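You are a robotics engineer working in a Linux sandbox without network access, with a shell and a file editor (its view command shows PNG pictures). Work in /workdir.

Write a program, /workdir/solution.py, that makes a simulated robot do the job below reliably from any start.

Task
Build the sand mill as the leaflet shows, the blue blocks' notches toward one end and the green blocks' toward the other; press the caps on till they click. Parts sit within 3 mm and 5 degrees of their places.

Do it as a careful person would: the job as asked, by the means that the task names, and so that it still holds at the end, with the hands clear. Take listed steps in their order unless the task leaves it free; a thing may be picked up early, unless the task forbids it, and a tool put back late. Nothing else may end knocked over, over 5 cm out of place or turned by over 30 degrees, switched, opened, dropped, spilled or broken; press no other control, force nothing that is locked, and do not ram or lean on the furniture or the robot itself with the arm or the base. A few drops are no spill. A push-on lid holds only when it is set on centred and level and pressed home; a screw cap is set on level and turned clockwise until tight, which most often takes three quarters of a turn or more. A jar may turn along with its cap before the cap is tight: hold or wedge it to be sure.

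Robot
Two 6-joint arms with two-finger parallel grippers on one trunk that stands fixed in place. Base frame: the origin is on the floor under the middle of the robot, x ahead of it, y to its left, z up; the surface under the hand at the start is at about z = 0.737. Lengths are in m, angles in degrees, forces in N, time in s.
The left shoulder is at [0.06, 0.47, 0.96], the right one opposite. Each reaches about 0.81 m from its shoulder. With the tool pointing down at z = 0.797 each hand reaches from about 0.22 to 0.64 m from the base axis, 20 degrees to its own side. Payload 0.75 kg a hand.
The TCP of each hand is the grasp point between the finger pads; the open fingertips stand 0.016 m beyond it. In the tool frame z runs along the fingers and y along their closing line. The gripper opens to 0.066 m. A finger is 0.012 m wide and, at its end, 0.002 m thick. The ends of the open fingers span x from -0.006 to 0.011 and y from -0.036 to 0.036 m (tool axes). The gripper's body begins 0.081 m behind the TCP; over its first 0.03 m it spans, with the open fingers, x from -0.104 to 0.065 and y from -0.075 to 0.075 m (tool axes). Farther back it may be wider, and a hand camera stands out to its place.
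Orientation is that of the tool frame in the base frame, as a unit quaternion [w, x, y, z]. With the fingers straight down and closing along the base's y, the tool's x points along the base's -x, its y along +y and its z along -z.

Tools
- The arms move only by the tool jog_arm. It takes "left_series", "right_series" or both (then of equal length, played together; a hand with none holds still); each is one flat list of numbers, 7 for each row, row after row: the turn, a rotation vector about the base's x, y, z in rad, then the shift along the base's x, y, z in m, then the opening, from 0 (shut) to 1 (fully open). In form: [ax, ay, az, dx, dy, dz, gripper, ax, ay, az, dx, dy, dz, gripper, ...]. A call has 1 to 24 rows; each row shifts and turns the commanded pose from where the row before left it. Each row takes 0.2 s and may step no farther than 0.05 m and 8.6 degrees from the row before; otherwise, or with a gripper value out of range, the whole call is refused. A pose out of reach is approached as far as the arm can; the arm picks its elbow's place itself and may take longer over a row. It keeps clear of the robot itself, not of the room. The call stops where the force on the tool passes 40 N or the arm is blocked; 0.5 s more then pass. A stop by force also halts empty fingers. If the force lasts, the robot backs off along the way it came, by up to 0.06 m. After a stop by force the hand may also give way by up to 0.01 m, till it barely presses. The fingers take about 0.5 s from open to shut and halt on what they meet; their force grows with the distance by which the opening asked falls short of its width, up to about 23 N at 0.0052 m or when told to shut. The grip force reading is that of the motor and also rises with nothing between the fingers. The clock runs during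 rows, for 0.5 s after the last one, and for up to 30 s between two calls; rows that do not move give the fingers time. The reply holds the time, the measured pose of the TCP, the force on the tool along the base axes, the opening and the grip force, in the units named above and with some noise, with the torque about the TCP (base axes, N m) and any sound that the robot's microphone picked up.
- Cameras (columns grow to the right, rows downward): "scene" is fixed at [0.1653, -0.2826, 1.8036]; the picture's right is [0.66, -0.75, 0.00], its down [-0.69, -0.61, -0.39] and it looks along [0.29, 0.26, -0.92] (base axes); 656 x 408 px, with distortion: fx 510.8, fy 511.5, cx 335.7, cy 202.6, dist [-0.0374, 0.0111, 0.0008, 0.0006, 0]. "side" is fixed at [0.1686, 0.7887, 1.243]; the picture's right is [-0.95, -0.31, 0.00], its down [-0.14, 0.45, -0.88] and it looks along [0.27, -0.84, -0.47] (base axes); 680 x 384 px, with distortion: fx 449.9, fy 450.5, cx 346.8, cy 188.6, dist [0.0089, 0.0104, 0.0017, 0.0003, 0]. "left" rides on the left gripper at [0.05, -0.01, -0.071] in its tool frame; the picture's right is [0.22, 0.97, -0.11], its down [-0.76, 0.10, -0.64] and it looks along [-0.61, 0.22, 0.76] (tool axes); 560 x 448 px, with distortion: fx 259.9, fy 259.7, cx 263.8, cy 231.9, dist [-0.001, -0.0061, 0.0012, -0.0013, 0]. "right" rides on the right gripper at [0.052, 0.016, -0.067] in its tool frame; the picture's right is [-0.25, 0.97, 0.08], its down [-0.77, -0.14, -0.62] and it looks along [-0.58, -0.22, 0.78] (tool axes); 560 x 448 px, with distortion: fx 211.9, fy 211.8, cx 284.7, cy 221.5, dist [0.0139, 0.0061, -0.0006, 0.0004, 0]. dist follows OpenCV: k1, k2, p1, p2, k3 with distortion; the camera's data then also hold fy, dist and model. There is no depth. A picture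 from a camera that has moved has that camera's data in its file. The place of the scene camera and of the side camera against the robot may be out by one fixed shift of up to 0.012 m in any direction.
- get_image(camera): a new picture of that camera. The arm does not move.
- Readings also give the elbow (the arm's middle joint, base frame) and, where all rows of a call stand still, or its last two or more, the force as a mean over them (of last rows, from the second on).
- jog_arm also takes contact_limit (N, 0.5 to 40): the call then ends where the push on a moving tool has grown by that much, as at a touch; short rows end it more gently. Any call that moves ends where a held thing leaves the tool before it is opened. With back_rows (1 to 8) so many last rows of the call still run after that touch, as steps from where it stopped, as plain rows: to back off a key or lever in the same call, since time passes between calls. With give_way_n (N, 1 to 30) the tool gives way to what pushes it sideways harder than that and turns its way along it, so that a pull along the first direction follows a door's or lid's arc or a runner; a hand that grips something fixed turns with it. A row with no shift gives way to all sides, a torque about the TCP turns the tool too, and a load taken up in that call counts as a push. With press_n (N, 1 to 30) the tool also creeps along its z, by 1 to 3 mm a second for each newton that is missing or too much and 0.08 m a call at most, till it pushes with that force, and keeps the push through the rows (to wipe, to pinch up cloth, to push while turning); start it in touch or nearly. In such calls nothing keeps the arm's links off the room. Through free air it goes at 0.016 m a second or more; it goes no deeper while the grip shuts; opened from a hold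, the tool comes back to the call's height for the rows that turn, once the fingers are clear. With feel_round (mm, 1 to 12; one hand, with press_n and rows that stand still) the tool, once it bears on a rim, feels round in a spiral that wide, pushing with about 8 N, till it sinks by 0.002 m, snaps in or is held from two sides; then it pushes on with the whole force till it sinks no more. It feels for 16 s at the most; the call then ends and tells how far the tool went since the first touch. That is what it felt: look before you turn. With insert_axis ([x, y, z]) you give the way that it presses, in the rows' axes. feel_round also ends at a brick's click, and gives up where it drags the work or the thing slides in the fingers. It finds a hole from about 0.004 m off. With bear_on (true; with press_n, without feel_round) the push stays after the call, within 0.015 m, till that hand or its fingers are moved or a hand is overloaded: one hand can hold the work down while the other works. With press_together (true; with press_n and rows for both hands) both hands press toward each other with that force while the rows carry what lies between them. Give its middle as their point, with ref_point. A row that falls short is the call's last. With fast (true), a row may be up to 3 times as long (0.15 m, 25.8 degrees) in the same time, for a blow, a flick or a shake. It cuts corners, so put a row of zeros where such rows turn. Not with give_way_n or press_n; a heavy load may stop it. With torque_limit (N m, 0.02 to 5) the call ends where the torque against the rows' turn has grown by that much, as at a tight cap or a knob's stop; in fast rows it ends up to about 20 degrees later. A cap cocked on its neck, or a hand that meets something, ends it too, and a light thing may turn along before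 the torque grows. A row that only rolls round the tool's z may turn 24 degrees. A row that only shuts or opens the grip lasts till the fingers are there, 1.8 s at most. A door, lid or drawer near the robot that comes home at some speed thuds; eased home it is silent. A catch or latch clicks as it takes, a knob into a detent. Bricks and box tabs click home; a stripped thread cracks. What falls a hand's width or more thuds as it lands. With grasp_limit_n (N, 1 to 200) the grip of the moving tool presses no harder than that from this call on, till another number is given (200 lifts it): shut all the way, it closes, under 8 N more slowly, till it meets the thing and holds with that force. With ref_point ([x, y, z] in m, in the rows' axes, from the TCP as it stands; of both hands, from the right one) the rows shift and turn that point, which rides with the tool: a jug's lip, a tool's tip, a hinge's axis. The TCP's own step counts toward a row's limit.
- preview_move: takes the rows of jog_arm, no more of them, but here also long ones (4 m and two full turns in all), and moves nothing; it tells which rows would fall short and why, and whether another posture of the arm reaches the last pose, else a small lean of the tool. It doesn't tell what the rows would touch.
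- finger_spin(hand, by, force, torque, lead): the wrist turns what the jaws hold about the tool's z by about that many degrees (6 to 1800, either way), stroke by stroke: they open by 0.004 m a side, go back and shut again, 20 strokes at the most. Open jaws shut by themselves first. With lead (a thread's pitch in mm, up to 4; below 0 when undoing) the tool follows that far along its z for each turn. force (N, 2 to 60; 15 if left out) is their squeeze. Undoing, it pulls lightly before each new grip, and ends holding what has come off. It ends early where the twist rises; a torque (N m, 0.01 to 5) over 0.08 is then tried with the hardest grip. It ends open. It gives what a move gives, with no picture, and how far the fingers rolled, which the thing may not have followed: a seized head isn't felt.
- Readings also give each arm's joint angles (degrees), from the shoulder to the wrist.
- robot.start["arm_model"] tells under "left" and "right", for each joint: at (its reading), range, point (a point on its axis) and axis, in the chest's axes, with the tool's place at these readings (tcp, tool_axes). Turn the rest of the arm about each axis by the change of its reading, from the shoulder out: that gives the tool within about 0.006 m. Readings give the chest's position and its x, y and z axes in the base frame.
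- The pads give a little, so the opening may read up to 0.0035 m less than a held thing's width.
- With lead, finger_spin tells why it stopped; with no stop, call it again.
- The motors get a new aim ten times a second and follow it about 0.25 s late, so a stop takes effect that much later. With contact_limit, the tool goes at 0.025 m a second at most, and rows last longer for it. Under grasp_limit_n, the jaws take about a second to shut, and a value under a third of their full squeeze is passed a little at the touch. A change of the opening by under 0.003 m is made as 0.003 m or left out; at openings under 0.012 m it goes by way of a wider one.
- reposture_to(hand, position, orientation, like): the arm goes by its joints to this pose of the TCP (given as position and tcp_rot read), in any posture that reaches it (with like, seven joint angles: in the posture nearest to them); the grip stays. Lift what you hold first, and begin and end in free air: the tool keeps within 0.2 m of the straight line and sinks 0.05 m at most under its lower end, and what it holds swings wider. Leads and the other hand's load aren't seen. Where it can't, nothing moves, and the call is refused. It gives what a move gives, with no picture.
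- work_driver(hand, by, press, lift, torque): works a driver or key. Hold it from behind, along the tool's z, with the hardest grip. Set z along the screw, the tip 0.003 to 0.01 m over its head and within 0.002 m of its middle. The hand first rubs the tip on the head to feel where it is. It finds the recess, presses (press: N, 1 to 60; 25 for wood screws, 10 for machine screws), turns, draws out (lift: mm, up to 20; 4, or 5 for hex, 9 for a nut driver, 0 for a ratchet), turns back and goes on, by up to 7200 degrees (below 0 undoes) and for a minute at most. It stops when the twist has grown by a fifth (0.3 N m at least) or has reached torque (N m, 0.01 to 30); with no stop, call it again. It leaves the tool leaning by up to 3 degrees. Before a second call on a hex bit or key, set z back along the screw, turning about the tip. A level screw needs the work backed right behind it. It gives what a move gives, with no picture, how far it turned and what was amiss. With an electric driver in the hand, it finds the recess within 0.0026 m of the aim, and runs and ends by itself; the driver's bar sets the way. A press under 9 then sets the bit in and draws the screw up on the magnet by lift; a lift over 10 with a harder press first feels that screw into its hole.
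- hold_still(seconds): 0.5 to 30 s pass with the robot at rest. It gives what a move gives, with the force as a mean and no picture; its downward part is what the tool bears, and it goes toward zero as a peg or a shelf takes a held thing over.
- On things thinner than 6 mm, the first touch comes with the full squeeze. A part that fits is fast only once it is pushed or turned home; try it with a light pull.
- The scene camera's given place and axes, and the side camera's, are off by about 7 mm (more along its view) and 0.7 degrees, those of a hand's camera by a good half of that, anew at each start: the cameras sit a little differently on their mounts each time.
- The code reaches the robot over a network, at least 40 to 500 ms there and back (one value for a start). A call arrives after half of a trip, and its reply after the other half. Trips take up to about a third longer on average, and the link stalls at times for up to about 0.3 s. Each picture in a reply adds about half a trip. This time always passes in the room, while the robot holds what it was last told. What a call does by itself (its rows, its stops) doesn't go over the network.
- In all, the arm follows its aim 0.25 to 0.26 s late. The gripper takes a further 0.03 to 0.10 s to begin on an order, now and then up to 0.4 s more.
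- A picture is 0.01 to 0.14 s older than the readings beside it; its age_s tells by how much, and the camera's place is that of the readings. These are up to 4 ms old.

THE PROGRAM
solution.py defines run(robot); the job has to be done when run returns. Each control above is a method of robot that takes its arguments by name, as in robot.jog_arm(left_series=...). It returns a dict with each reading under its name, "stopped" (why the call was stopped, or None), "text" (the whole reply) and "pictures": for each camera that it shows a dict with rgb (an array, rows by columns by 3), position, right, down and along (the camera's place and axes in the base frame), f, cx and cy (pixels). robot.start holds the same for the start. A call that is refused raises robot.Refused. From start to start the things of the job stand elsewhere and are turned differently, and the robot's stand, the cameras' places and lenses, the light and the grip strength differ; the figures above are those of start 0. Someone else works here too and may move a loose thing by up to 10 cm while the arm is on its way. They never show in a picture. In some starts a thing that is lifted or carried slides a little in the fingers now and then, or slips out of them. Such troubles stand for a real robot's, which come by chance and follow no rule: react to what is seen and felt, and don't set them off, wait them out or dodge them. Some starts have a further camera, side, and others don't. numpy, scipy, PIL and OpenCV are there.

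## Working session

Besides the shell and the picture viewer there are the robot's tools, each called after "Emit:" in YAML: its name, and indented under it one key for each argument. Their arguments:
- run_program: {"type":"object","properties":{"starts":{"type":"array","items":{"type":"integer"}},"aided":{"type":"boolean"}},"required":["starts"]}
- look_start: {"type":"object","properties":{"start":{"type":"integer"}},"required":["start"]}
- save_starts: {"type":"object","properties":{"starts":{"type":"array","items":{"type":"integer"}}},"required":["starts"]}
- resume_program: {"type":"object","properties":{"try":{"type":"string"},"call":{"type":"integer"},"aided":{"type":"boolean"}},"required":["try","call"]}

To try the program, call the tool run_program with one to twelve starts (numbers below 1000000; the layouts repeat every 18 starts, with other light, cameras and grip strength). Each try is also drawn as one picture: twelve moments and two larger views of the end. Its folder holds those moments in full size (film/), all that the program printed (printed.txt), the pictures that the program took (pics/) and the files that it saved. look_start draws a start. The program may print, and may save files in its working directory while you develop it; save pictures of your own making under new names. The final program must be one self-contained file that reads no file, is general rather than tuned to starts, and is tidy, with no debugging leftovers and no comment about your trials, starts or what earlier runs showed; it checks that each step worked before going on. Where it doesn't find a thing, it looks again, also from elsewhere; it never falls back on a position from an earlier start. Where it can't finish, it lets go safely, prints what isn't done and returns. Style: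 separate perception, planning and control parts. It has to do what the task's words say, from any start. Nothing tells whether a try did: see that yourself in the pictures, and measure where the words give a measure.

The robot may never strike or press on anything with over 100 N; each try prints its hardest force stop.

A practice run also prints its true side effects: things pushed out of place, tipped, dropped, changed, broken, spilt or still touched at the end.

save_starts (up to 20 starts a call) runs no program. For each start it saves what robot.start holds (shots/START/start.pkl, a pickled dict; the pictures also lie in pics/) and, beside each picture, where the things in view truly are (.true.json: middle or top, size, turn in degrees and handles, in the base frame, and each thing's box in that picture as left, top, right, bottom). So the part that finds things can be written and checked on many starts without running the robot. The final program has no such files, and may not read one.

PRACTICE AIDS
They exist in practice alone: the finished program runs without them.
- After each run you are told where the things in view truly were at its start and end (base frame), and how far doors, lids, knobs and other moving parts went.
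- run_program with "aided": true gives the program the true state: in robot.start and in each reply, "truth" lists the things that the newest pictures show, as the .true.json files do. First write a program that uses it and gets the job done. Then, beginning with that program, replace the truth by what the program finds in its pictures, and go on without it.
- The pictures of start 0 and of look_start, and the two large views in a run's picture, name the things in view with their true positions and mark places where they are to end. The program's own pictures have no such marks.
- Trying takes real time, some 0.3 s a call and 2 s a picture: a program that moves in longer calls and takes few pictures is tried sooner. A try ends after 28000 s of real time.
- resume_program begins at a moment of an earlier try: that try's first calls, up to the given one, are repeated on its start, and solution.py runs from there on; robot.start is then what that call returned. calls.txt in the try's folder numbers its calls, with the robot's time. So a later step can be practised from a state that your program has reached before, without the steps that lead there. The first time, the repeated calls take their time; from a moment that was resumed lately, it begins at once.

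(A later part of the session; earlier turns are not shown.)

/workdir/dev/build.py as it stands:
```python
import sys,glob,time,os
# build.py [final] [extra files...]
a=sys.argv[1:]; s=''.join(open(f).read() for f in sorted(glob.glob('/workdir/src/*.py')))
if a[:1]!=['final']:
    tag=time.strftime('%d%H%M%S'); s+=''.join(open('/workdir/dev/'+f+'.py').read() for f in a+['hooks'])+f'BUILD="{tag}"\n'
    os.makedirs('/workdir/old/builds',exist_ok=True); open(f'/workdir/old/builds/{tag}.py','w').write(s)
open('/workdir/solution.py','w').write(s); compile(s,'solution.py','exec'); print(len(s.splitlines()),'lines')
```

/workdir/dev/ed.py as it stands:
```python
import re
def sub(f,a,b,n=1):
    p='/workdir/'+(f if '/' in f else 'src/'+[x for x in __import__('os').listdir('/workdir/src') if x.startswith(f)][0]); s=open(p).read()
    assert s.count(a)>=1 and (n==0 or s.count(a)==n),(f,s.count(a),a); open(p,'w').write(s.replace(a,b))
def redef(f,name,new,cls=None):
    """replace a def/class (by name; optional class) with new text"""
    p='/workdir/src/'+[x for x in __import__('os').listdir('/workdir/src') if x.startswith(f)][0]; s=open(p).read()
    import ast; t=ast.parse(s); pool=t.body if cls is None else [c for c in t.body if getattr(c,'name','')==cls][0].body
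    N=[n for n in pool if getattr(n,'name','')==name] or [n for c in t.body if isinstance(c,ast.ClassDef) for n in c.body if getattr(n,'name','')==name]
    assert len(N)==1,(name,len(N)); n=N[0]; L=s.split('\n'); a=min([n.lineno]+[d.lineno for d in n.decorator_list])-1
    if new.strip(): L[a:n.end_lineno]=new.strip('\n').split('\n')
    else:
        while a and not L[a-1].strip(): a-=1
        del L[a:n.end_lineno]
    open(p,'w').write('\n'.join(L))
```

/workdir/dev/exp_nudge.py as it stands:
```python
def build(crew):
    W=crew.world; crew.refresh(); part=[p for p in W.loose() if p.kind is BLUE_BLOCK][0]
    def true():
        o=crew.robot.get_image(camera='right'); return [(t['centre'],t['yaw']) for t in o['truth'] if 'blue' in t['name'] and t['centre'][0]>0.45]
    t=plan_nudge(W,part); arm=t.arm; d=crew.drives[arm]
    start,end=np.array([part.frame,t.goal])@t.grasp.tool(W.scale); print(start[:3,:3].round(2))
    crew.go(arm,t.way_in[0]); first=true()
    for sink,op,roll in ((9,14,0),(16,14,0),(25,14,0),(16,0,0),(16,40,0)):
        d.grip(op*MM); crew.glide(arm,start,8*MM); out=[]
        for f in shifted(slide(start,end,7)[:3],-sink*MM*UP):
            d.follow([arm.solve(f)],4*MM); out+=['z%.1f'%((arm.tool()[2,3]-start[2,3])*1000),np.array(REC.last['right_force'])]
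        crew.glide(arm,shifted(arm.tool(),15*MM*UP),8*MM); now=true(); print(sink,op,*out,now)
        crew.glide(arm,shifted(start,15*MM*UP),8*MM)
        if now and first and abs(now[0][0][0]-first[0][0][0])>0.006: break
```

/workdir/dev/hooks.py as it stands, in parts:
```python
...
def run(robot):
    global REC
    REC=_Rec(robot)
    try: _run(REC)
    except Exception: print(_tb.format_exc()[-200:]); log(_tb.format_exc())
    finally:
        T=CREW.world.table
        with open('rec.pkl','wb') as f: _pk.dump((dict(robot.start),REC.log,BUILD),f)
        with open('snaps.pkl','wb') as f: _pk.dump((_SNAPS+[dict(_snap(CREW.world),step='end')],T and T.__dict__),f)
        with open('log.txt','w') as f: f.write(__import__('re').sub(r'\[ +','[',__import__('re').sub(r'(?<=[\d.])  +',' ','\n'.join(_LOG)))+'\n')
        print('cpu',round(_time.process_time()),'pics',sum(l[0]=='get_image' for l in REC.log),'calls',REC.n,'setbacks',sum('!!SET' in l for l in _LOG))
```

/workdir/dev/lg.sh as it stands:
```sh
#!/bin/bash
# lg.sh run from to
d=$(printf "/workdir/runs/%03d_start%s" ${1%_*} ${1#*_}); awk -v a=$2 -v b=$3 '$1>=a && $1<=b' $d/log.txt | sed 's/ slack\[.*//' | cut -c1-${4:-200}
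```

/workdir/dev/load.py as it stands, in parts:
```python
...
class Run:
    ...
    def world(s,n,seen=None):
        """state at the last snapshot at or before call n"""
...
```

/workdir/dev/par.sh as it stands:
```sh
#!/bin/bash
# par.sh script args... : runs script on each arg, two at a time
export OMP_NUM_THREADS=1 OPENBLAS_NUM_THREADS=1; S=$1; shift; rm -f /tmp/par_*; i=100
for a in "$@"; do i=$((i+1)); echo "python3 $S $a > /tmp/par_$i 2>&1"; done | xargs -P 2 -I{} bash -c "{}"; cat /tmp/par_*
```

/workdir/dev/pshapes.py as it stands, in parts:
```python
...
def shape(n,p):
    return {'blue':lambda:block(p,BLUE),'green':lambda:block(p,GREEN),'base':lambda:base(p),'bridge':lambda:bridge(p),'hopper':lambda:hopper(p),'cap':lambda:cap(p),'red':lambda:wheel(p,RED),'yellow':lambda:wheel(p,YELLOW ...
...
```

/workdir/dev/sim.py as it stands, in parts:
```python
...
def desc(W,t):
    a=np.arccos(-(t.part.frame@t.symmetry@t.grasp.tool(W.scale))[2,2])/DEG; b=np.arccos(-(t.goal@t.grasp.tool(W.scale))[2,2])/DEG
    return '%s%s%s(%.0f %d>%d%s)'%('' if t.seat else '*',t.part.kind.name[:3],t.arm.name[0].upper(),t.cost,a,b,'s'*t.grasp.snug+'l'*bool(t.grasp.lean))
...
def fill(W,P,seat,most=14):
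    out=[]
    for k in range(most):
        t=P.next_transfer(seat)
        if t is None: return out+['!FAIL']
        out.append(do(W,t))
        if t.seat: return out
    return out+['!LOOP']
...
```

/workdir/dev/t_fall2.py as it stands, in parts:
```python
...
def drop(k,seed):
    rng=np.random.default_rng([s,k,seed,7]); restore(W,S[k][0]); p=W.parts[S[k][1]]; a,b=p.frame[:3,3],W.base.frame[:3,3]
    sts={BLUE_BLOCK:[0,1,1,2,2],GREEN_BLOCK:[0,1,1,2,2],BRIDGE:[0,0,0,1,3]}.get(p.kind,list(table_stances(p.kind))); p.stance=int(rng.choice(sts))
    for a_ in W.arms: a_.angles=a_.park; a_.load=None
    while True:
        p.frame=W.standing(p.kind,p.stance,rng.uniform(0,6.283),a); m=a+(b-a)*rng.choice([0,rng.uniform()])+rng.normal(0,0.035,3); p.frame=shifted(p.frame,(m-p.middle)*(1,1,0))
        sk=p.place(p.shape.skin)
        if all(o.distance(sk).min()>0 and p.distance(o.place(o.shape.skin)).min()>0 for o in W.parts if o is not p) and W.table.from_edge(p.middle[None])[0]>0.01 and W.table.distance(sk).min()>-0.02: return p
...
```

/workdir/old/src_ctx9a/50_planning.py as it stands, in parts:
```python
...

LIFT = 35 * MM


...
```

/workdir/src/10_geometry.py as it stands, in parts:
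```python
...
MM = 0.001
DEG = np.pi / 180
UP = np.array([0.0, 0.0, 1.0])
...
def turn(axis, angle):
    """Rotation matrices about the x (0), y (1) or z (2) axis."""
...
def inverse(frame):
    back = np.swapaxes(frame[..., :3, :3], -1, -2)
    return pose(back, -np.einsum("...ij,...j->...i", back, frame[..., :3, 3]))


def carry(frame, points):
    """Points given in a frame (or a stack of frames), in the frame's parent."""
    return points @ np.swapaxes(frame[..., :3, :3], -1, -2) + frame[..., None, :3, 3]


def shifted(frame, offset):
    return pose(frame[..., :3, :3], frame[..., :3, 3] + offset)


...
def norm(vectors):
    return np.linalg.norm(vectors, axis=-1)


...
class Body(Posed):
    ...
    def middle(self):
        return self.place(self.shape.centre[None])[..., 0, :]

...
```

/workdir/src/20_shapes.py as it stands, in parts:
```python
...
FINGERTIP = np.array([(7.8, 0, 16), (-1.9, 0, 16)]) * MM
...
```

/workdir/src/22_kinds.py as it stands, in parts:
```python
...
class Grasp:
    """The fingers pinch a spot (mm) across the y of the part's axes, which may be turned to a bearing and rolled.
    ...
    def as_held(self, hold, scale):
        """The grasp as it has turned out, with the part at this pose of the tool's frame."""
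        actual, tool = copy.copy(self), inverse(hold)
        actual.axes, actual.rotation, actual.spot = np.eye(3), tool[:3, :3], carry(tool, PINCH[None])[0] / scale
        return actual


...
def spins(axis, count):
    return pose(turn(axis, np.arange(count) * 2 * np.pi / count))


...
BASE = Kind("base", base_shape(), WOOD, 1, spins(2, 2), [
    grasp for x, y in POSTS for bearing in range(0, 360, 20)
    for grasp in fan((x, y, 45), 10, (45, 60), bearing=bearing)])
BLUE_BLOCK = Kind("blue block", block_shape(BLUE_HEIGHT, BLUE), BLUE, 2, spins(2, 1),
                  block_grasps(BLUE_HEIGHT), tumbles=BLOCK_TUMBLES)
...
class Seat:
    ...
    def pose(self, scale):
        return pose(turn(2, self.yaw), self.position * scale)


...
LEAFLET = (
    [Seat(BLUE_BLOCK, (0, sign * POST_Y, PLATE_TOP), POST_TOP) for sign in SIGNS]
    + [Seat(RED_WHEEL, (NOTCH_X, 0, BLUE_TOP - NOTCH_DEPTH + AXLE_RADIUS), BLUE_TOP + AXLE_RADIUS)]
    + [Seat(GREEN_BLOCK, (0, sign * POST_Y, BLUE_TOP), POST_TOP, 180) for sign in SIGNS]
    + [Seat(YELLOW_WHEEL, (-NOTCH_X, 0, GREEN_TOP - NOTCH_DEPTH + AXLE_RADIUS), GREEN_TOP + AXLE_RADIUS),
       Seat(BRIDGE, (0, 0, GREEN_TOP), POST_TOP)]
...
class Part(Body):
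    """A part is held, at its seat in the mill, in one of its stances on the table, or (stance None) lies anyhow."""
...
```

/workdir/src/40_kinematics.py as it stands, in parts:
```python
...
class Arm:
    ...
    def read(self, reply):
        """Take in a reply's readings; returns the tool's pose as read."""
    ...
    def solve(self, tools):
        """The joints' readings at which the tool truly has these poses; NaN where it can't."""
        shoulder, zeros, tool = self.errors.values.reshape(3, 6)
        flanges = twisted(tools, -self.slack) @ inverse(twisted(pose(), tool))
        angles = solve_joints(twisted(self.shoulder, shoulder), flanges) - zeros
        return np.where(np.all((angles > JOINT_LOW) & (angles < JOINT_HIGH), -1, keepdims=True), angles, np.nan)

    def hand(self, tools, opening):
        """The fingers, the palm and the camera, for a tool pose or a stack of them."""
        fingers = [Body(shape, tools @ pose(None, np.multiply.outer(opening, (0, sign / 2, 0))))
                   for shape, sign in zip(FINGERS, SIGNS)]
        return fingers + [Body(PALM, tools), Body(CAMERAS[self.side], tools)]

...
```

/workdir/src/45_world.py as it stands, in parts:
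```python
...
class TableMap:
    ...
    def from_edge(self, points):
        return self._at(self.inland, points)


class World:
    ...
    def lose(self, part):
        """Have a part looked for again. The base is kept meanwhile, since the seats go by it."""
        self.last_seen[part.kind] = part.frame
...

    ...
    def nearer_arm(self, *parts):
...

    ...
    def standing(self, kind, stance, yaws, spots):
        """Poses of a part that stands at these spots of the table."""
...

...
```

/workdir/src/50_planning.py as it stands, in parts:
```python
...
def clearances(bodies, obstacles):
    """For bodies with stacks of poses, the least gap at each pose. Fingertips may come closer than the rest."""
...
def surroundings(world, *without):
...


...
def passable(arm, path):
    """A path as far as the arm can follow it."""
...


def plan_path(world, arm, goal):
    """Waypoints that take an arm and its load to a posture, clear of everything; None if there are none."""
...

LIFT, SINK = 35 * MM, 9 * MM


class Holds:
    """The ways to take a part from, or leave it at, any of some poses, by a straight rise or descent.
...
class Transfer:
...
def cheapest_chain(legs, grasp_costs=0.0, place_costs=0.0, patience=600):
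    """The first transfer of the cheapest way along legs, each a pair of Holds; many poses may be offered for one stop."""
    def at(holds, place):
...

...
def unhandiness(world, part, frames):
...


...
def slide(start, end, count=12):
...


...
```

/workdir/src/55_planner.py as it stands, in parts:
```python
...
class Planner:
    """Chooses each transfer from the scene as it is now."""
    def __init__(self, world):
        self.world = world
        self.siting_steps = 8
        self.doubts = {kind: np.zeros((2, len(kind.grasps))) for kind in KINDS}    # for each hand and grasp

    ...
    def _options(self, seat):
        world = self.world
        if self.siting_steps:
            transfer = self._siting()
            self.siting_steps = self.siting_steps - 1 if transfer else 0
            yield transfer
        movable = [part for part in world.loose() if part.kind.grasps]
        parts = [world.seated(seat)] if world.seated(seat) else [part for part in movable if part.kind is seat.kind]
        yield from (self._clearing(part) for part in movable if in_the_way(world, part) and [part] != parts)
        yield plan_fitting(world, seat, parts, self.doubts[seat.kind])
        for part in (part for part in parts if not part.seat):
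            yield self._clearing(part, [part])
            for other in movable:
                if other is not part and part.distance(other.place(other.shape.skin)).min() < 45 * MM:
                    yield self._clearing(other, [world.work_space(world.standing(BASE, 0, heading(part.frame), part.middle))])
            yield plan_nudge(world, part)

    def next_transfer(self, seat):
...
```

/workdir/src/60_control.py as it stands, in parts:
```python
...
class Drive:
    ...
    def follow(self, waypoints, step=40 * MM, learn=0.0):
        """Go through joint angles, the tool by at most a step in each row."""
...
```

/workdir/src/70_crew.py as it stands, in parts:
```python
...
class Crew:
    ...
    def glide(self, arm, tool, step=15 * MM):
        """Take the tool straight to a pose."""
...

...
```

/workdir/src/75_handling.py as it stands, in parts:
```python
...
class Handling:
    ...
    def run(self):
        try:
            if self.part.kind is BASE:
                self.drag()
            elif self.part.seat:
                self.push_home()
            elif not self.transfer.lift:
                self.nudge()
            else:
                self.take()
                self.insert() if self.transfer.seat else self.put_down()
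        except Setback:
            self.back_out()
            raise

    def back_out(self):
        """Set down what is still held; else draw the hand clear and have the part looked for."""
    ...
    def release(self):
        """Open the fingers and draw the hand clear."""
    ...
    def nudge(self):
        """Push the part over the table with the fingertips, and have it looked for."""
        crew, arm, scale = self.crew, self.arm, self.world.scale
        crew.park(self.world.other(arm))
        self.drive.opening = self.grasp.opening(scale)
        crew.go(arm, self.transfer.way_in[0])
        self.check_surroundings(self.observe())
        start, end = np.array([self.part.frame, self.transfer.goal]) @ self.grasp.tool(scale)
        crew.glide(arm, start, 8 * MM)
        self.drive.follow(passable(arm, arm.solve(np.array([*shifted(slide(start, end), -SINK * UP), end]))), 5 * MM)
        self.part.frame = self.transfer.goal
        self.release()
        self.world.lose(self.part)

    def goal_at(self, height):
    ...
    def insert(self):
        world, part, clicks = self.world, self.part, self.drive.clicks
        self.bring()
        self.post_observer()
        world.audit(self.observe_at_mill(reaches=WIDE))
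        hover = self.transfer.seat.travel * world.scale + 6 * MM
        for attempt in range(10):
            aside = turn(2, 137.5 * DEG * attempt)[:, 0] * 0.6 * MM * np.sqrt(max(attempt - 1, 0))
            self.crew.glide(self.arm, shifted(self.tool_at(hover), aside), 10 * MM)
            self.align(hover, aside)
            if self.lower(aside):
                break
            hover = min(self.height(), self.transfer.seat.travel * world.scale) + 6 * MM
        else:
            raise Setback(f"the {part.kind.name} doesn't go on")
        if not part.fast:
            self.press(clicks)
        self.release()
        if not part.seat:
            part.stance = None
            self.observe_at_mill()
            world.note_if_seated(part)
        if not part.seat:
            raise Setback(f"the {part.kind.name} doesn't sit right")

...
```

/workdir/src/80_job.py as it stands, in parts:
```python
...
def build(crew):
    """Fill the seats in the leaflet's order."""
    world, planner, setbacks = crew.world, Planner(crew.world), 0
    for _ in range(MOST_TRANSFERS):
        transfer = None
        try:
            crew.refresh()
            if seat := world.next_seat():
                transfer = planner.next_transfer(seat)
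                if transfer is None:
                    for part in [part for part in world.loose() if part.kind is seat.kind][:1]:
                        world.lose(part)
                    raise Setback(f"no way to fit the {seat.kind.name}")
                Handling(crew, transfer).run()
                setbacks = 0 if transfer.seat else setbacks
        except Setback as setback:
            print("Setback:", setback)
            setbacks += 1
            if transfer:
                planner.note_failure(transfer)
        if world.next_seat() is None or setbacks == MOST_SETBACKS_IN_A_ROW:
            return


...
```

```bash
cd /workdir && cat > /tmp/e.py <<'E'
import sys; sys.path.insert(0,'dev')
from ed import *
redef('50','pushes','''def pushes(world, part, point, direction):
    """Grasps of nothing that put the fingertips low and close behind a part, on a line through a point."""
    grid = np.meshgrid(np.arange(-40, 110, 6) * MM, np.arange(0, 360, 20), (5, 30, 42, 54), np.arange(0, 360, 90))
    behind, bearings, pitches, rolls = (values.ravel() for values in grid)
    tools = pose(turn(2, bearings * DEG) @ turn(1, (180 - pitches) * DEG) @ turn(2, rolls * DEG))
    spots = np.append(point[:2], world.table.level + 11 * MM) - np.outer(behind, direction)
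    tools = shifted(tools, spots - carry(tools, FINGERTIP).mean(1))
    before, after = (clearances(world.nearer_arm(part).hand(shifted(tools, way * direction), 14 * MM)[:2], [part])
                     for way in (0.0, 12 * MM))
    return [Grasp((0, 0, 0), 0, pitches[each], 0).as_held(inverse(tools[each]) @ part.frame, world.scale)
            for each in np.flatnonzero((before > 6 * MM) & (after < 0))]
''')
redef('50','plan_nudge','''def pushed(part, direction, aside, way):
    """Where a part ends if it is pushed so far along a line that passes to the left of its middle by so much."""
    radius = norm(part.shape.high - part.shape.low) / 4
    angle, shift = way * np.array([-aside, radius ** 2]) / (aside ** 2 + radius ** 2)
    return pose(turn(2, angle), part.middle + shift * direction) @ shifted(part.frame, -part.middle)


def plan_nudge(world, part, tried, way=70 * MM):
    """A transfer that pushes a part from where it can't be taken toward where it may be. Later tries vary more."""
    lines = list(itertools.product(spins(2, 12)[:, :3, 0], np.array([0, -20, 20, -45, 45]) * MM))
    goals = np.array([pushed(part, *each, way) for each in lines])
    costs = (Holds(world, part, goals, LIFT, taking=True).least.min((1, 2)).clip(0, 20) + unhandiness(world, part, goals)
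             + np.random.default_rng(tried).uniform(0, tried / 3, len(goals)))
    for index in np.argsort(costs):
        direction, aside = lines[index]
        gaps = clearances([part.at(slide(part.frame, goals[index]))], surroundings(world, part)[1:])
        edges = world.table.from_edge(np.array([part.middle, part.at(goals[index]).middle]))
        if gaps.min() > min(10 * MM, gaps[0] - 2 * MM) and edges[1] > min(80 * MM, edges[0]):
            grasps = pushes(world, part, part.middle + aside * np.cross(UP, direction), direction)
            transfer = grasps and cheapest_chain([[Holds(world, part, [shifted(part.frame, far * direction)], 0.0, False, grasps)
                                                   for far in (0.0, way)]])
            if transfer:
                return transfer
    return None
''')
sub('50','LIFT, SINK = 35 * MM, 9 * MM\n','LIFT = 35 * MM\n')
sub('75','''        start, end = np.array([self.part.frame, self.transfer.goal]) @ self.grasp.tool(scale)
        crew.glide(arm, start, 8 * MM)
        self.drive.follow(passable(arm, arm.solve(np.array([*shifted(slide(start, end), -SINK * UP), end]))), 5 * MM)
        self.part.frame = self.transfer.goal
        self.release()
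        self.world.lose(self.part)
''','''        start, end = np.array([self.part.frame, self.transfer.goal]) @ self.grasp.tool(scale)
        for tool in (start, end, slide(start, end)[-3]):
            crew.glide(arm, tool, 6 * MM)
        self.part.frame = self.transfer.goal
        self.release()
        self.world.lose(self.part)
''')
sub('55','''            yield plan_nudge(world, part)
''','''            self.nudges += 1
            if self.nudges <= 12:
                yield plan_nudge(world, part, self.nudges)
''')
sub('55','        self.siting_steps = 8\n','        self.siting_steps, self.nudges = 8, 0\n')
E
python3 /tmp/e.py && export OMP_NUM_THREADS=1 OPENBLAS_NUM_THREADS=1 && cat > dev/t_nudge.py <<'E'
import sys; c=sys.argv[1].split('/'); sys.argv[1]=c[0]; __name__='x'
exec(open('/workdir/dev/t_fall2.py').read())
_do=do; _p=pushes
def pushes(W,p,pt,d):
    global LAST; LAST=(d,(pt-p.middle)@np.cross(UP,d)); return _p(W,p,pt,d)
def do(W,t):
    if t.lift or t.part.kind is BASE: return _do(W,t)
    f='NUDGE'+desc(W,t)+'%d/%d'%(np.arctan2(*LAST[0][1::-1])/DEG,LAST[1]*1000)+('!in' if plan_path(W,t.arm,t.way_in[0]) is None else ''); t.part.frame=pushed(t.part,*LAST,0.06); return f
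k,seed=int(c[1]),int(c[2]); p=drop(k,seed)
if seed==140:
    R=Run('25_140'); W,V,q=R.world(10000)
    f=W.standing(BLUE_BLOCK,2,-86*DEG,np.array([0.6568,-0.1271])); p=Part(BLUE_BLOCK,f,W.size,2); p.frame=shifted(f,(np.array([0.6568,-0.1271,0])-p.middle)*(1,1,0)); W.parts.append(p)
    for a in W.arms: a.angles=a.park
P=Planner(W); P.siting_steps=0; t0=time.time()
print(c,p.kind.name[:3],p.stance,(p.middle[:2]*1000).round(),*fill(W,P,LEAFLET[k]),'t%d'%(time.time()-t0))
E
dev/par.sh dev/t_nudge.py 14/1/140 $(grep 'FAIL' out/fall2.txt | cut -d' ' -f1) | cut -c1-350; python3 dev/build.py resume
```

```text
['14', '1', '140'] blu 2 [ 657. -127.] NUDGE*bluR(6 29>29)150/44 *bluR(22 19>19)s2 *bluR(24 45>45s)s0 bluR(5 48>47) t16
['1', '1', '2'] blu 1 [234. 122.] NUDGE*bluL(1 4>4)90/0 *greL(2 0>0)s0 NUDGE*bluL(5 29>29)29/20 *bluL(18 0>0)s1 bluL(16 32>57s) t27
['1', '5', '1'] yel 2 [ 308. -473.] *hopR(4 0>0)s0 NUDGE*yelR(3 4>4)-30/0 yelR(3 43>4) t37
['4', '4', '0'] gre 1 [694. 195.] NUDGE*greL(7 42>42)150/44 NUDGE*greL(14 42>42)119/19 greL(19 32>57s) t17
['4', '5', '2'] yel 2 [ 491. -146.] NUDGE*yelR(3 29>29)-120/-44 yelR(3 56>16) t15
['4', '11', '2'] hop 2 [ 571. -504.] NUDGE*hopR(2 4>4)180/0 *hopR(10 29>60)s3 *hopR(5 0>0)s3 hopR(7 45>52) t9
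['6', '4', '0'] gre 2 [594. 152.] NUDGE*greL(10 29>29)150/0 *greL(24 18>18s)s2 greL(14 31>58s) t10
['6', '5', '2'] yel 2 [ 241. -333.] NUDGE*yelR(20 4>4)90/-44 yelR(1 43>1) t11
['10', '4', '0'] gre 1 [273. 122.] NUDGE*greL(1 4>4)90/0 greL(18 32>57s) t11
['11', '4', '1'] gre 1 [275. 105.] NUDGE*greL(1 4>4)119/-20 *greL(25 17>17s)s1 greL(18 58>31s) t10
['13', '4', '2'] gre 2 [614.  88.] NUDGE*greL(6 42>42)150/-44 *greL(25 45>45s)s0 greL(2 40>40) t10
['15', '5', '0'] yel 2 [ 287. -211.] NUDGE*yelR(3 29>29)150/-45 yelR(4 57>24) t22
['16', '4', '2'] gre 1 [697. 145.] NUDGE*greL(9 54>54)90/45 NUDGE*greL(13 42>42)119/44 *capL(7 34>34)s0 NUDGE*greL(3 29>29)90/45 greL(17 45>44s) t53
2671 lines
```

Emit:
resume_program:
  try: "025_start140"
  call: 189
  aided: true

```text
start 140: the program ran to its end; ended at 1138 s after 535 calls; force stops 0; side effects: none; picture: runs/029_start140/film.png
truly, at the start (base frame, m): mill base middle [0.391, -0.145, 0.836], turned -69.0 degrees; blue side block middle [0.224, 0.081, 0.763], turned -85.0 degrees; blue side block middle [0.587, 0.006, 0.763], turned -95.0 degrees; green side block middle [0.388, 0.148, 0.776], turned 104.0 degrees; green side block middle [0.607, 0.194, 0.776], turned 99.0 degrees; red paddle wheel middle [0.33, -0.34, 0.79], turned 83.0 degrees; yellow paddle wheel middle [0.318, -0.44, 0.79], turned 83.0 degrees; mill bridge middle [0.507, -0.418, 0.754], turned -68.0 degrees; sand hopper middle [0.596, -0.563, 0.765], turned 35.0 degrees; post cap middle [0.44, 0.259, 0.745], turned -35.0 degrees; post cap middle [0.387, 0.25, 0.745], turned -115.0 degrees; post cap middle [0.354, 0.096, 0.745], turned 38.0 degrees; post cap middle [0.633, 0.304, 0.745], turned -76.0 degrees;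 wheel rest middle [0.325, -0.387, 0.766], turned -97.0 degrees
truly, at the end (base frame, m): mill base middle [0.332, -0.081, 0.836], turned -90.0 degrees; blue side block middle [0.369, -0.081, 0.779], turned 90.0 degrees; blue side block middle [0.294, -0.081, 0.779], turned 90.0 degrees; green side block middle [0.295, -0.081, 0.847], turned 90.0 degrees; green side block middle [0.37, -0.081, 0.847], turned 90.0 degrees; red paddle wheel middle [0.332, -0.064, 0.798], turned -90.0 degrees; yellow paddle wheel middle [0.332, -0.098, 0.88], turned 89.0 degrees; mill bridge middle [0.332, -0.081, 0.907], turned -90.0 degrees; sand hopper middle [0.333, -0.081, 0.947], turned -90.0 degrees; post cap middle [0.294, -0.129, 0.936], turned -12.0 degrees; post cap middle [0.37, -0.033, 0.936], turned 10.0 degrees; post cap middle [0.37, -0.129, 0.936], turned -37.0 degrees; post cap middle [0.294, -0.033, 0.936], turned -145.0 degrees; wheel rest middle [0.325, -0.388, 0.766], turned -97.0 degrees
truly, parts that move: sand pail handle turns from 93 (shut) to -93 (open) degrees: 93 at the start, 93 to 93 on the way, 93 at the end
Setback: left arm: the part slipped out of the fingers
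The sand mill is built.
cpu 89 pics 188 calls 535 setbacks 1
```

```bash
cd /workdir && grep  "TRANSFER\|SETBACK\|found" runs/029_start140/log.txt | cut -c1-200 | sed 's/TRUE.*0),//' | head -14
```

```text
  15 347 found True 2 [656.6 -127.9 746.2] e[4.6 -2.9 0.2]-0.4  ([0.652, -0.125, 0.746], -86.0, 90)]
  15 347 TRANSFER blue block right table cost 6.2 from [629.6 -129.6] to [569. -94.6] spot [73.2 -5.6 53.8] tilt 30 lean 0
  44 424 found True 2 [633.5 -96.6 746.2] e[4.5 -2.6 0.2]-0.4  ([0.629, -0.094, 0.746], -111.0, 90)]
  44 424 TRANSFER blue block right table cost 29.7 from [608.4 -86.8] to [250. 180.] spot [45. -1.5 26. ] tilt 19 lean 0
  64 471 TRANSFER blue block left table cost 27.4 from [250.1 180.8] to [410. 420.] spot [41.5 -4. 48.5] tilt 70 lean 0
  94 512 TRANSFER blue block left seat cost 6.7 from [409.3 419.8] to [299.9 -82. ] spot [48. 0. 44.] tilt 40 lean 0
 105 537 !!SETBACK left arm: the part slipped out of the fingers
 129 580 found True None seated [299.6 -82.5 779.3] e[5.6 -1.5 0.3]-0.3  ([0.294, -0.081, 0.779], 90.0, 0)]
 129 580 TRANSFER red wheel right seat cost 2.3 from [334. -341.6] to [337.1 -66. ] spot [0. 0. 31.] tilt 4 lean 0
 170 643 TRANSFER green block left seat cost 2.2 from [612.7 192.6] to [375.5 -83.9] spot [-32. 0. 62.] tilt 30 lean 0
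 216 701 TRANSFER green block left seat cost 2.7 from [393.4 146.6] to [299.8 -82.4] spot [-48. 0. 62.] tilt 15 lean 0
 252 750 TRANSFER yellow wheel right seat cost 1.3 from [319.8 -443.9] to [337.2 -98.7] spot [0. 0. 21.] tilt 13 lean 0
 282 792 TRANSFER bridge right seat cost 1.4 from [510. -420.2] to [337.2 -82. ] spot [22. 0. 29.] tilt 0 lean 0
 319 841 TRANSFER cap left seat cost 3.3 from [358.5 95.2] to [373.4 -130.5] spot [0. 0. 9.5] tilt 45 lean 0
```

```bash
cd /workdir && cat dev/t_caps.py; python3 dev/t_caps.py 25 2>&1 | cut -c1-200; grep -n "SETBACK\|TRANSFER cap" runs/025_start136/log.txt | cut -c1-170
```

```text
exec(open('/workdir/dev/load.py').read())
import re
for d in sorted(sum((glob.glob('/workdir/runs/%03d_*'%int(r)) for r in sys.argv[1:]),[])):
    start,log,_=pickle.load(open(d+'/rec.pkl','rb')); L=open(d+'/log.txt').read().split('\n'); out=[]; cur=None
    for l in L:
        w=l.split()
        if 'TRANSFER' in l:
            cur=None
            if 'cap' in l and 'seat' in l: cur=[]; out.append(cur); cur.append(' %s:p%s'%(w[0],re.search(r'tilt (\d+)',l)[1])); last=None
        elif cur is not None and w[2:3]==['see'] and ' bas ' in l:
            T=[t for k in(1,2) for t in log[int(w[0])-k][2].get('truth') or [] if t['name']=='post cap']
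            if T:
                t=max(T,key=lambda t:t['centre'][2])['tilt']
                if t!=last: cur.append('/%d'%t); last=t
        elif cur is not None and w[2:3]==['align']: cur.append("'")
        elif cur is not None and 'snap' in l: cur.append('+')
        elif cur is not None and w[2:3]==['bear'] and cur[-1]=='+': F=np.array(re.search(r'F \[(.*)\]',l)[1].split(),float); cur.append('%s(%d)'%(w[3],norm(F)))
    print(d.split('/')[-1][1:].replace('start',''),''.join(sum(out,[])))
25_136  458:p15/1'/7+24(17)/0 495:p0/0'/19'/20/19'/20/19''/18'/17/21'/22/21'/22/21'/22/21'/22/21/0 669:p0/1'/0/2+12(10)/0 707:p35/0'/1/0+12(11) 751:p35/1'/0+12(9)
25_137  494:p34/1'/0/1+12(9)/0 530:p44/0 558:p34/0''/1/0+18(14) 605:p0/1'+12(9)/0 642:p14/1'/0'/7/8+24(14)/0
25_138  471:p30/0'+12(5) 509:p15/0'/1+12(6)/0 552:p0/0'/14+24(15)/0 587:p0/0'+18(12)
25_139  549:p44/0'+18(14) 585:p34/0'/11+12(10)/0 638:p34/0'+18(12) 699:p34/0'/1+18(12)/0
25_140 
25_141  347:p44/0'/1/2+18(11)/0 390:p35/1'/0/6+18(13)/0 424:p34/0'/1/0+12(9) 457:p35/0'+12(8)
25_142  495:p34/1''+12(8)/0 541:p0/0'/10+24(18)/0 576:p0/0'/1'+12(9)/0 622:p34/1'/0/4'/13+24(17)/0
25_143  366:p34/0'+12(8) 403:p34/0'/2/3+18(9)/0 438:p44/0 459:p44/0'/1/4/5'/6/5/6/5+12(10)/0 528:p34/1'/0+12(10)
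298: 458 666 TRANSFER cap left seat cost 3.3 from [473. 71.9] to [271.5 -72.3] spot [0. 0. 9.5] tilt 15 lean 0
328: 495 718 TRANSFER cap left seat cost 1.9 from [460.9 211.5] to [289.2 -4.5] spot [0. 0. 9.5] tilt 0 lean 0
419: 635 837 !!SETBACK the cap doesn't go on
423: 639 852 !!SETBACK no place for the cap
436: 669 902 TRANSFER cap left seat cost 2.0 from [410.6 93.9] to [289.7 -4.3] spot [0. 0. 9.5] tilt 0 lean 0
466: 707 967 TRANSFER cap left seat cost 4.0 from [454.4 213.2] to [359.5 -94.6] spot [-1.7 0. 12. ] tilt 35 lean 0
496: 751 1030 TRANSFER cap left seat cost 3.9 from [353.6 341.1] to [376.9 -26.1] spot [-1.7 0. 12. ] tilt 35 lean 0
```

```bash
cd /workdir && sed -n '328,364p;416,436p' runs/025_start136/log.txt | cut -c1-210; sed -n '/    def track/,/    def refit/p' src/45_world.py
```

```text
 495 718 TRANSFER cap left seat cost 1.9 from [460.9 211.5] to [289.2 -4.5] spot [0. 0. 9.5] tilt 0 lean 0
 495 718 seize
 500 731 see l cap 84 d[0.1 -0.2 -1.4] e[1.8 -1.9 -0.7] slack[0. 0.1 0.7]
 501 733 glide z765 miss [-0.2 -0.2 -0.4 0.7 -2. 0.2] F [-3.8 4. 3.5]
 502 733 see l cap 87 d[0. -0.1 -0.3] e[1.7 -2.2 -0.7] slack[0. 0.1 1.6]
 503 734 settle 1 [0.3 0. -0.5 -0. -0.7 -0.7]
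 504 736 grip 0.0 -> 16.8
 505 738 glide z800 miss [-0.2 -0.1 0.1 0.6 -1. 0.7] F [-0.1 0.6 -4.7]
 505 738 insert
 506 738 see l cap 90 d[0. -0. -0. 0.7 0.3 -0.7] e[1.9 -1.3 -0.2] slack[0. 0.1 1.1]
 506 738 carry_over
 509 743 see l cap 90 d[-0. 0. -0. -0. 0.1 -0.2] e[1.1 -0.6 -1. ] slack[0. 0. 0.]
 515 757 see lr cap 90/86 d[-0. -0. 0. 0.5 -0.2 -1. ] e[1.5 -0.6 -0. ] bas 94/68 d[-0.7 -0.2 -0.1] e[3. 0.4 -1. ]-0.7 bri 57/80 d[-0. 0. -0.7 -0.2 -0.1 0.1] e[2. 0.4 -1.4]-0.7 slack[-0.1 -0.1 -0.1]
 516 759 glide z956 miss [0.2 -0.1 0. -0.3 0.6 0.3] F [6.6 -16.5 1.7]
 516 759 align
 518 761 settle 2 [-0.1 -0.2 0. 0.2 -0.1 0.6]
 520 761 see lr cap 88/78 d[-0. -0.1 -0. 0. -0.2 0.1] e[1.6 0.2 -0.7] bas 95/62 d[0.2 -0.4 0.2] e[2.5 0.5 -1. ]-0.5 bri 81/80 d[0. -0. 0.2 -0.4 0.1 0. ] e[1.5 0.5 -1.4]-0.5 slack[0.1 -0.1 -0.3]
 523 765 settle 3 [-0.1 -0.5 0.1 -0.1 -0.3 0.3]
 525 765 see lr cap 87/87 d[0. 0. -0. -0. 0. 0.2] e[2.1 0.1 -0.8] bas 93/66 d[-0. 0.2 -0.1] e[2.8 0.4 -1. ]-0.5 bri 82/78 d[-0. -0. -0. 0.2 -0.1 0. ] e[1.8 0.4 -1.4]-0.5 slack[0.2 -0.1 -0.9]
 526 767 glide z942 miss [0.5 0.1 0.1 -1.5 0.4 -3.7] F [2.3 -3.1 5.1]
 528 767 see lr cap 50/58 d[0. -0. 0. -2.2 0.8 -1.8] e[-0.9 -0.2 0.1] bas 95/65 d[0.1 0.3 -0.1] e[3.1 0.3 -1. ]-0.4 bri 83/79 d[0. 0. 0.1 0.3 -0.1 0. ] e[2.1 0.3 -1.4]-0.4 slack[0.1 -0.2 -1.6]
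 530 767 see lr cap 50/51 d[-0. -0. 0. 0. -0. -0.] e[-1. -0.1 -0. ] bas 95/59 d[-0. -0.1 0. ] e[3. 0.3 -1. ]-0.5 bri 82/84 d[-0. -0. -0. -0.1 0. -0. ] e[2. 0.3 -1.4]-0.5 slack[-0. -0.1 -1.7]
 531 769 glide z951 miss [-0.3 -0.2 0.2 0.3 1. 2.3] F [-7.2 13.8 -4. ]
 531 769 align
 533 772 settle 2 [-0.5 -0.1 0.1 -0. 0. 1.2]
 535 772 see lr cap 50/60 d[0. -0. 0. 0.2 0.1 -0.4] e[-1.3 0.3 -0.3] bas 93/64 d[-0. -0.3 0.2] e[2.7 0.5 -1. ]-0.5 bri 85/76 d[-0. -0. -0. -0.3 0.2 -0. ] e[1.7 0.5 -1.4]-0.5 slack[0.2 -0.1 -1.2]
 536 774 glide z939 miss [0.7 0.2 -0. 0. 1.1 -6.7] F [4.6 -11.9 5.2]
 538 774 see lr cap 47/51 d[0. -0. 0. -0.2 -0. 0.4] e[-1.2 -0.3 -0.5] bas 94/63 d[-0. -0. -0.3] e[2.7 0.2 -1. ]-0.5 bri 84/86 d[0. 0. -0. -0. -0.3 0. ] e[1.7 0.2 -1.4]-0.5 slack[0. -0.1 -1.1]
 540 774 see lr cap 50/50 d[0. -0. 0. 0. 0. -0.] e[-1.3 -0.3 -0.5] bas 94/66 d[0. -0.1 -0.1] e[2.6 0.1 -1. ]-0.5 bri 84/81 d[0. 0. 0. -0.1 -0.1 0. ] e[1.6 0.1 -1.4]-0.5 slack[-0. -0.1 -1.1]
 541 776 glide z952 miss [0.1 -0.1 -0. 0. 0.5 0.8] F [-6.6 13.7 -2.8]
 541 776 align
 541 776 settle 0 [0.1 -0.1 -0. 0.1 0.5 0.8]
 543 776 see lr cap 50/50 d[-0. 0. 0. 0. 0. -0.] e[-1.1 0.2 -0.2] bas 94/61 d[-0.1 -0.1 0.4] e[2.5 0.4 -1. ]-0.6 bri 82/77 d[-0. -0. -0.1 -0.1 0.4 0. ] e[1.5 0.5 -1.4]-0.6 slack[-0.1 -0.1 -1.1]
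 544 778 settle 1 [-0.3 -0.2 0. 0.4 -0.1 0.6]
 546 778 see lr cap 48/51 d[0. 0. -0. 0.1 0. -0. ] e[-1.4 0.3 -0.7] bas 94/68 d[0.1 0.2 -0.2] e[2.7 0.3 -1. ]-0.5 bri 84/80 d[0. -0. 0.1 0.2 -0.2 -0. ] e[1.7 0.3 -1.4]-0.5 slack[-0.1 -0. -1. ]
 547 780 glide z940 miss [0.5 0.3 0.1 0.1 0.4 -7. ] F [4.3 -11.6 6.1]
 549 780 see lr cap 47/46 d[0. -0. 0. -0.1 -0. 0. ] e[-1. -0.6 -0.2] bas 94/65 d[-0. 0.1 -0. ] e[2.8 0.2 -1. ]-0.5 bri 84/81 d[0. -0. -0. 0.1 -0.1 0. ] e[1.8 0.2 -1.4]-0.5 slack[-0.1 -0.2 -1.2]
 631 837 glide z939 miss [0.6 0.3 0.1 -0.6 1.2 -5.5] F [4.1 -8.7 2.3]
 633 837 see lr cap 51/51 d[0. -0. -0. -0.1 -0. 0.2] e[-1. 0. -0.4] bas 94/60 d[0. -0.1 -0.1] e[2.6 0.3 -1. ]-0.5 bri 82/82 d[0. 0. 0. -0.1 -0.1 0. ] e[1.6 0.3 -1.4]-0.5 slack[0. -0.2 -1. ]
 635 837 see lr cap 51/56 d[0. 0. -0. -0.1 -0. 0.1] e[-1. 0.1 -0.4] bas 94/61 d[-0. -0.1 -0. ] e[2.5 0.3 -1. ]-0.5 bri 82/83 d[-0. 0. -0. -0.1 -0. 0. ] e[1.5 0.3 -1.4]-0.5 slack[-0. -0.2 -1. ]
 635 837 !!SETBACK the cap doesn't go on
 635 837 back_out
 635 837 set_aside
 636 840 glide z966 miss [-0.3 -0.3 -0.1 0.1 -0.9 2.7] F [0.2 0. -4.8]
 639 852 !!SETBACK no place for the cap
 639 852 lay_down
 642 858 glide z788 miss [-0.1 0. 0. 1.7 -1.7 0.9] F [1.8 -0.9 3.2]
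 643 860 glide z779 miss [-0. -0. -0. 1.8 -1.3 0.9] F [1.6 -1. 3.6]
 644 861 glide z770 miss [-0. 0. 0.1 1. -0.4 0.7] F [2.1 -0.6 3.6]
 645 862 glide z762 miss [0.1 0.2 0. -0.3 0.2 -4. ] F [0.8 -1.7 9.9]
 646 863 glide z758 miss [0. 0. 0.2 1.1 1.7 -4.4] F [-4.6 3.1 11.9]
 647 865 glide z754 miss [0. 0.2 0.1 -1.5 0.7 -7.9] F [-10.9 6.5 19.2]
 647 865 release
 648 867 grip 31.6 -> 31.5
 651 868 see ss bas 67/47 d[0.2 1.1 0.3] e[3.6 0.6 -1.1]-0.2
 651 868 FIND cap
 669 902 found True 0 [454.4 213.2 754.4] e[2.4 -0.8 -0.6] TRUE [([0.452, 0.214, 0.755], -104.0, 0), ([0.409, 0.094, 0.755], -3.0, 0), ([0.269, -0.073, 0.934], 159.0, 0), ([0.351, 0.341, 0.755], -15.0, 0)]
 669 902 TRANSFER cap left seat cost 2.0 from [410.6 93.9] to [289.7 -4.3] spot [0. 0. 9.5] tilt 0 lean 0
    def track(self, views, parts, reaches=(8, 4, 2), doubt=(2, 4), focus=None):
        """Fit these parts and the hands to fresh views. Returns how well each view of a part bears it out."""
        hands = {arm: Posed(arm.tool()) for arm in self.arms if arm.load in parts or any(view.arm is arm for view in views)}
        beliefs = [near_pose(hand, twisted(hand.frame, -0.3 * arm.slack), spreads(0.35, 1.2)) for arm, hand in hands.items()]
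        beliefs += [near_pose(view, view.arm.mount, spreads(0.02, 0.1), hands[view.arm]) if view.arm
                    else near_pose(view, view.frame, spreads(0.05, 0.5)) for view in views]
        holders = {arm.load: arm for arm in hands}
        for part in parts:
            if part in holders:
                loose = spreads(0.3 if part.kind is CAP else np.array([1.5, 5, 1.5]), np.array([5, 1.5, 5]))
                beliefs.append(near_pose(part, holders[part].hold, loose, hands[holders[part]]))
            elif part.seat:
                beliefs.append(near_pose(part, part.seat.pose(self.scale), spreads(0.5, 0.6), self.base))
            else:
                beliefs.append(self.stands(part, *doubt))
        pairs = [(view, part) for part in parts for view in self.seeing(part, views, 0.01)]
        outlines = fit(pairs, self.parts, beliefs, reaches, focus)
        for arm, hand in hands.items():
            arm.slack = twist_between(twisted(arm.tool(), -arm.slack), hand.frame)
            if arm.load in parts:
                arm.hold = inverse(hand.frame) @ arm.load.frame
        matches = {part: [outline.match() for outline in outlines if outline.body is part and len(outline.points) > 8] or [0.0]
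                   for part in parts}
        self.carry_loads()
        return matches

    def refit(self, views, part, guesses):
```

```bash
cd /workdir && dev/lg.sh 25_137 530 558 200; echo; dev/lg.sh 25_143 438 459 200; echo; grep -B7 -A8 "SETBACK" runs/025_start139/log.txt | cut -c1-200
```

```text
 530 750 see ss bas 45/77 d[0.3 -0.6 1.6] e[-4. -0.9 -1.3]-0.1
 530 750 TRANSFER cap left seat cost 4.0 from [473.5 212.5] to [378. -103.] spot [-2.1 0. 11.6] tilt 44 lean 0
 530 750 seize
 536 765 see l cap 0 d[0. 0. 0.] e[85.5 26.5 -1.4]
 536 765 !!SETBACK the cap isn't where it was
 536 765 back_out
 536 765 release
 537 767 grip 32.5 -> 32.5
 540 768 see ss bas 32/75 d[-0.1 0.7 0.7] e[-3.4 -0.2 -1.3]-0.2
 540 768 FIND cap
 558 798 found True 0 [386.4 183.5 748.7] e[-1.6 -2.5 -1.3] TRUE [([0.388, 0.186, 0.75], 175.0, 0), ([0.567, 0.146, 0.75], -5.0, 0), ([0.343, 0.336, 0.75], -16.0, 0), ([0.413, -0.034, 0.939], -78.0, 0
 558 798 TRANSFER cap left seat cost 4.0 from [342.5 334.1] to [378.6 -102.4] spot [-1.7 0. 12. ] tilt 34 lean 0
 558 798 seize

 438 657 see ss bas 62/86 d[0.1 -1.4 0.7] e[-5. 1.8 -0.3]0.5
 438 657 TRANSFER cap left seat cost 4.8 from [534.1 86.3] to [394.7 -123.4] spot [-2.1 0. 11.6] tilt 44 lean 0
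 438 657 seize
 443 668 see l cap 72 d[-0.1 0.7 -0.9] e[-4.2 1.4 0.2]
 444 670 glide z755 miss [-0. 0. 0. 0.2 0.3 -0.4] F [-7.9 8.7 3.8]
 445 670 see l cap 73 d[0. 0.8 0. ] e[-3.4 1.4 0.2]
 445 670 settle 0 [0. -0. 0.1 1.1 0.4 -1. ]
 446 672 grip 0.0 -> 16.0
 447 674 glide z791 miss [-0.1 -0.2 0.1 0.8 -0.5 0.6] F [7.2 -9.5 -6.3]
 447 674 insert
 448 674 see l cap 83 d[0. 0. 0. -3.1 0.5 5.4] e[-1.5 1.7 -6.9]
 448 674 !!SETBACK the cap has slid too far in the fingers
 448 674 back_out
 448 674 set_aside
 448 674 put_down
 449 674 see l cap 88 d[-0. -0. -0. 0.3 0.3 -0.4] e[-1.6 1.4 -6.6]
 449 674 carry_over
 452 676 see l cap 79 d[-0. -0. -0. 0.4 -0.2 -1. ] e[-2.1 0.8 -5.8]
 453 678 glide z768 miss [-0.2 -0.1 -0. 1.4 0.1 0.4] F [-5.7 6.6 4.8]
 454 680 glide z758 miss [-0.3 -0.1 0.1 0.5 0.8 0.7] F [-5.1 7.2 5.1]
 454 680 release
 455 681 grip 30.7 -> 30.8
 457 683 see l cap 85 d[0. -3.6 0.4] e[-3.6 1.4 0.2]
 459 683 see ss bas 91/28 d[0.2 0.6 0.1] e[-4.4 2. -0.4]0.7
 459 683 TRANSFER cap left seat cost 4.7 from [486.4 100.4] to [395.5 -123.1] spot [-2.1 0. 11.6] tilt 44 lean 0
 459 683 seize

 151 240 release
 152 242 grip 23.8 -> 23.2
 154 243 see r bas 64 d[2.3 -0.8 -0.7] e[2.8 -2.6 0.3]-0.4 slack[0.2 -0.1 -1.4]
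 156 243 see ss bas 80/80 d[-0.2 1. -0.9] e[3.8 -3.4 0.2]-0.5
 156 243 TRANSFER base right table cost 1.2 from [413.8 -70.4] to [345. -25.] spot [-46. -36. 45.] tilt 45 lean 0
 156 243 seize
 160 254 see r bas 45 d[-0.3 4. -0.8] e[-43.2 79.7 0.2]41.2 slack[-0.4 0.1 -0.2]
 160 254 !!SETBACK the base isn't where it was
 160 254 back_out
 160 254 release
 161 256 grip 23.8 -> 22.0
 164 257 see ss bas 31/39 d[-3. 1.7 0.6] e[-39.5 81.3 0.2]38.2
 164 257 FIND base
 184 296 found True 0 [454.6 69.4 740.7] e[5.6 -4.6 0.7] TRUE [([0.458, -0.153, 0.825], -174.0, 0)]
 184 296 TRANSFER base right table cost 4.4 from [460.9 -157.8] to [370. -50.] spot [-46. 36. 45.] tilt 45 lean 0
 184 296 seize
```

```bash
cd /workdir && cat > /tmp/e.py <<'E'
import sys; sys.path.insert(0,'dev')
from ed import *
sub('75','''        except Setback:
            self.back_out()
            raise
''','''        except Exception:
            self.back_out()
            raise
''')
sub('75','for attempt in range(10):','for attempt in range(7):')
sub('80','''        except Setback as setback:
            print("Setback:", setback)''','''        except (Setback, ValueError) as setback:    # the latter from a fit or a plan with nothing to go by
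            print("Setback:", setback)''')
sub('80','''    except Setback as setback:
        print("Stopped:", setback)''','''    except Exception as trouble:
        print("Stopped:", repr(trouble))''')
E
python3 /tmp/e.py && python3 dev/build.py
```

```text
2655 lines
```

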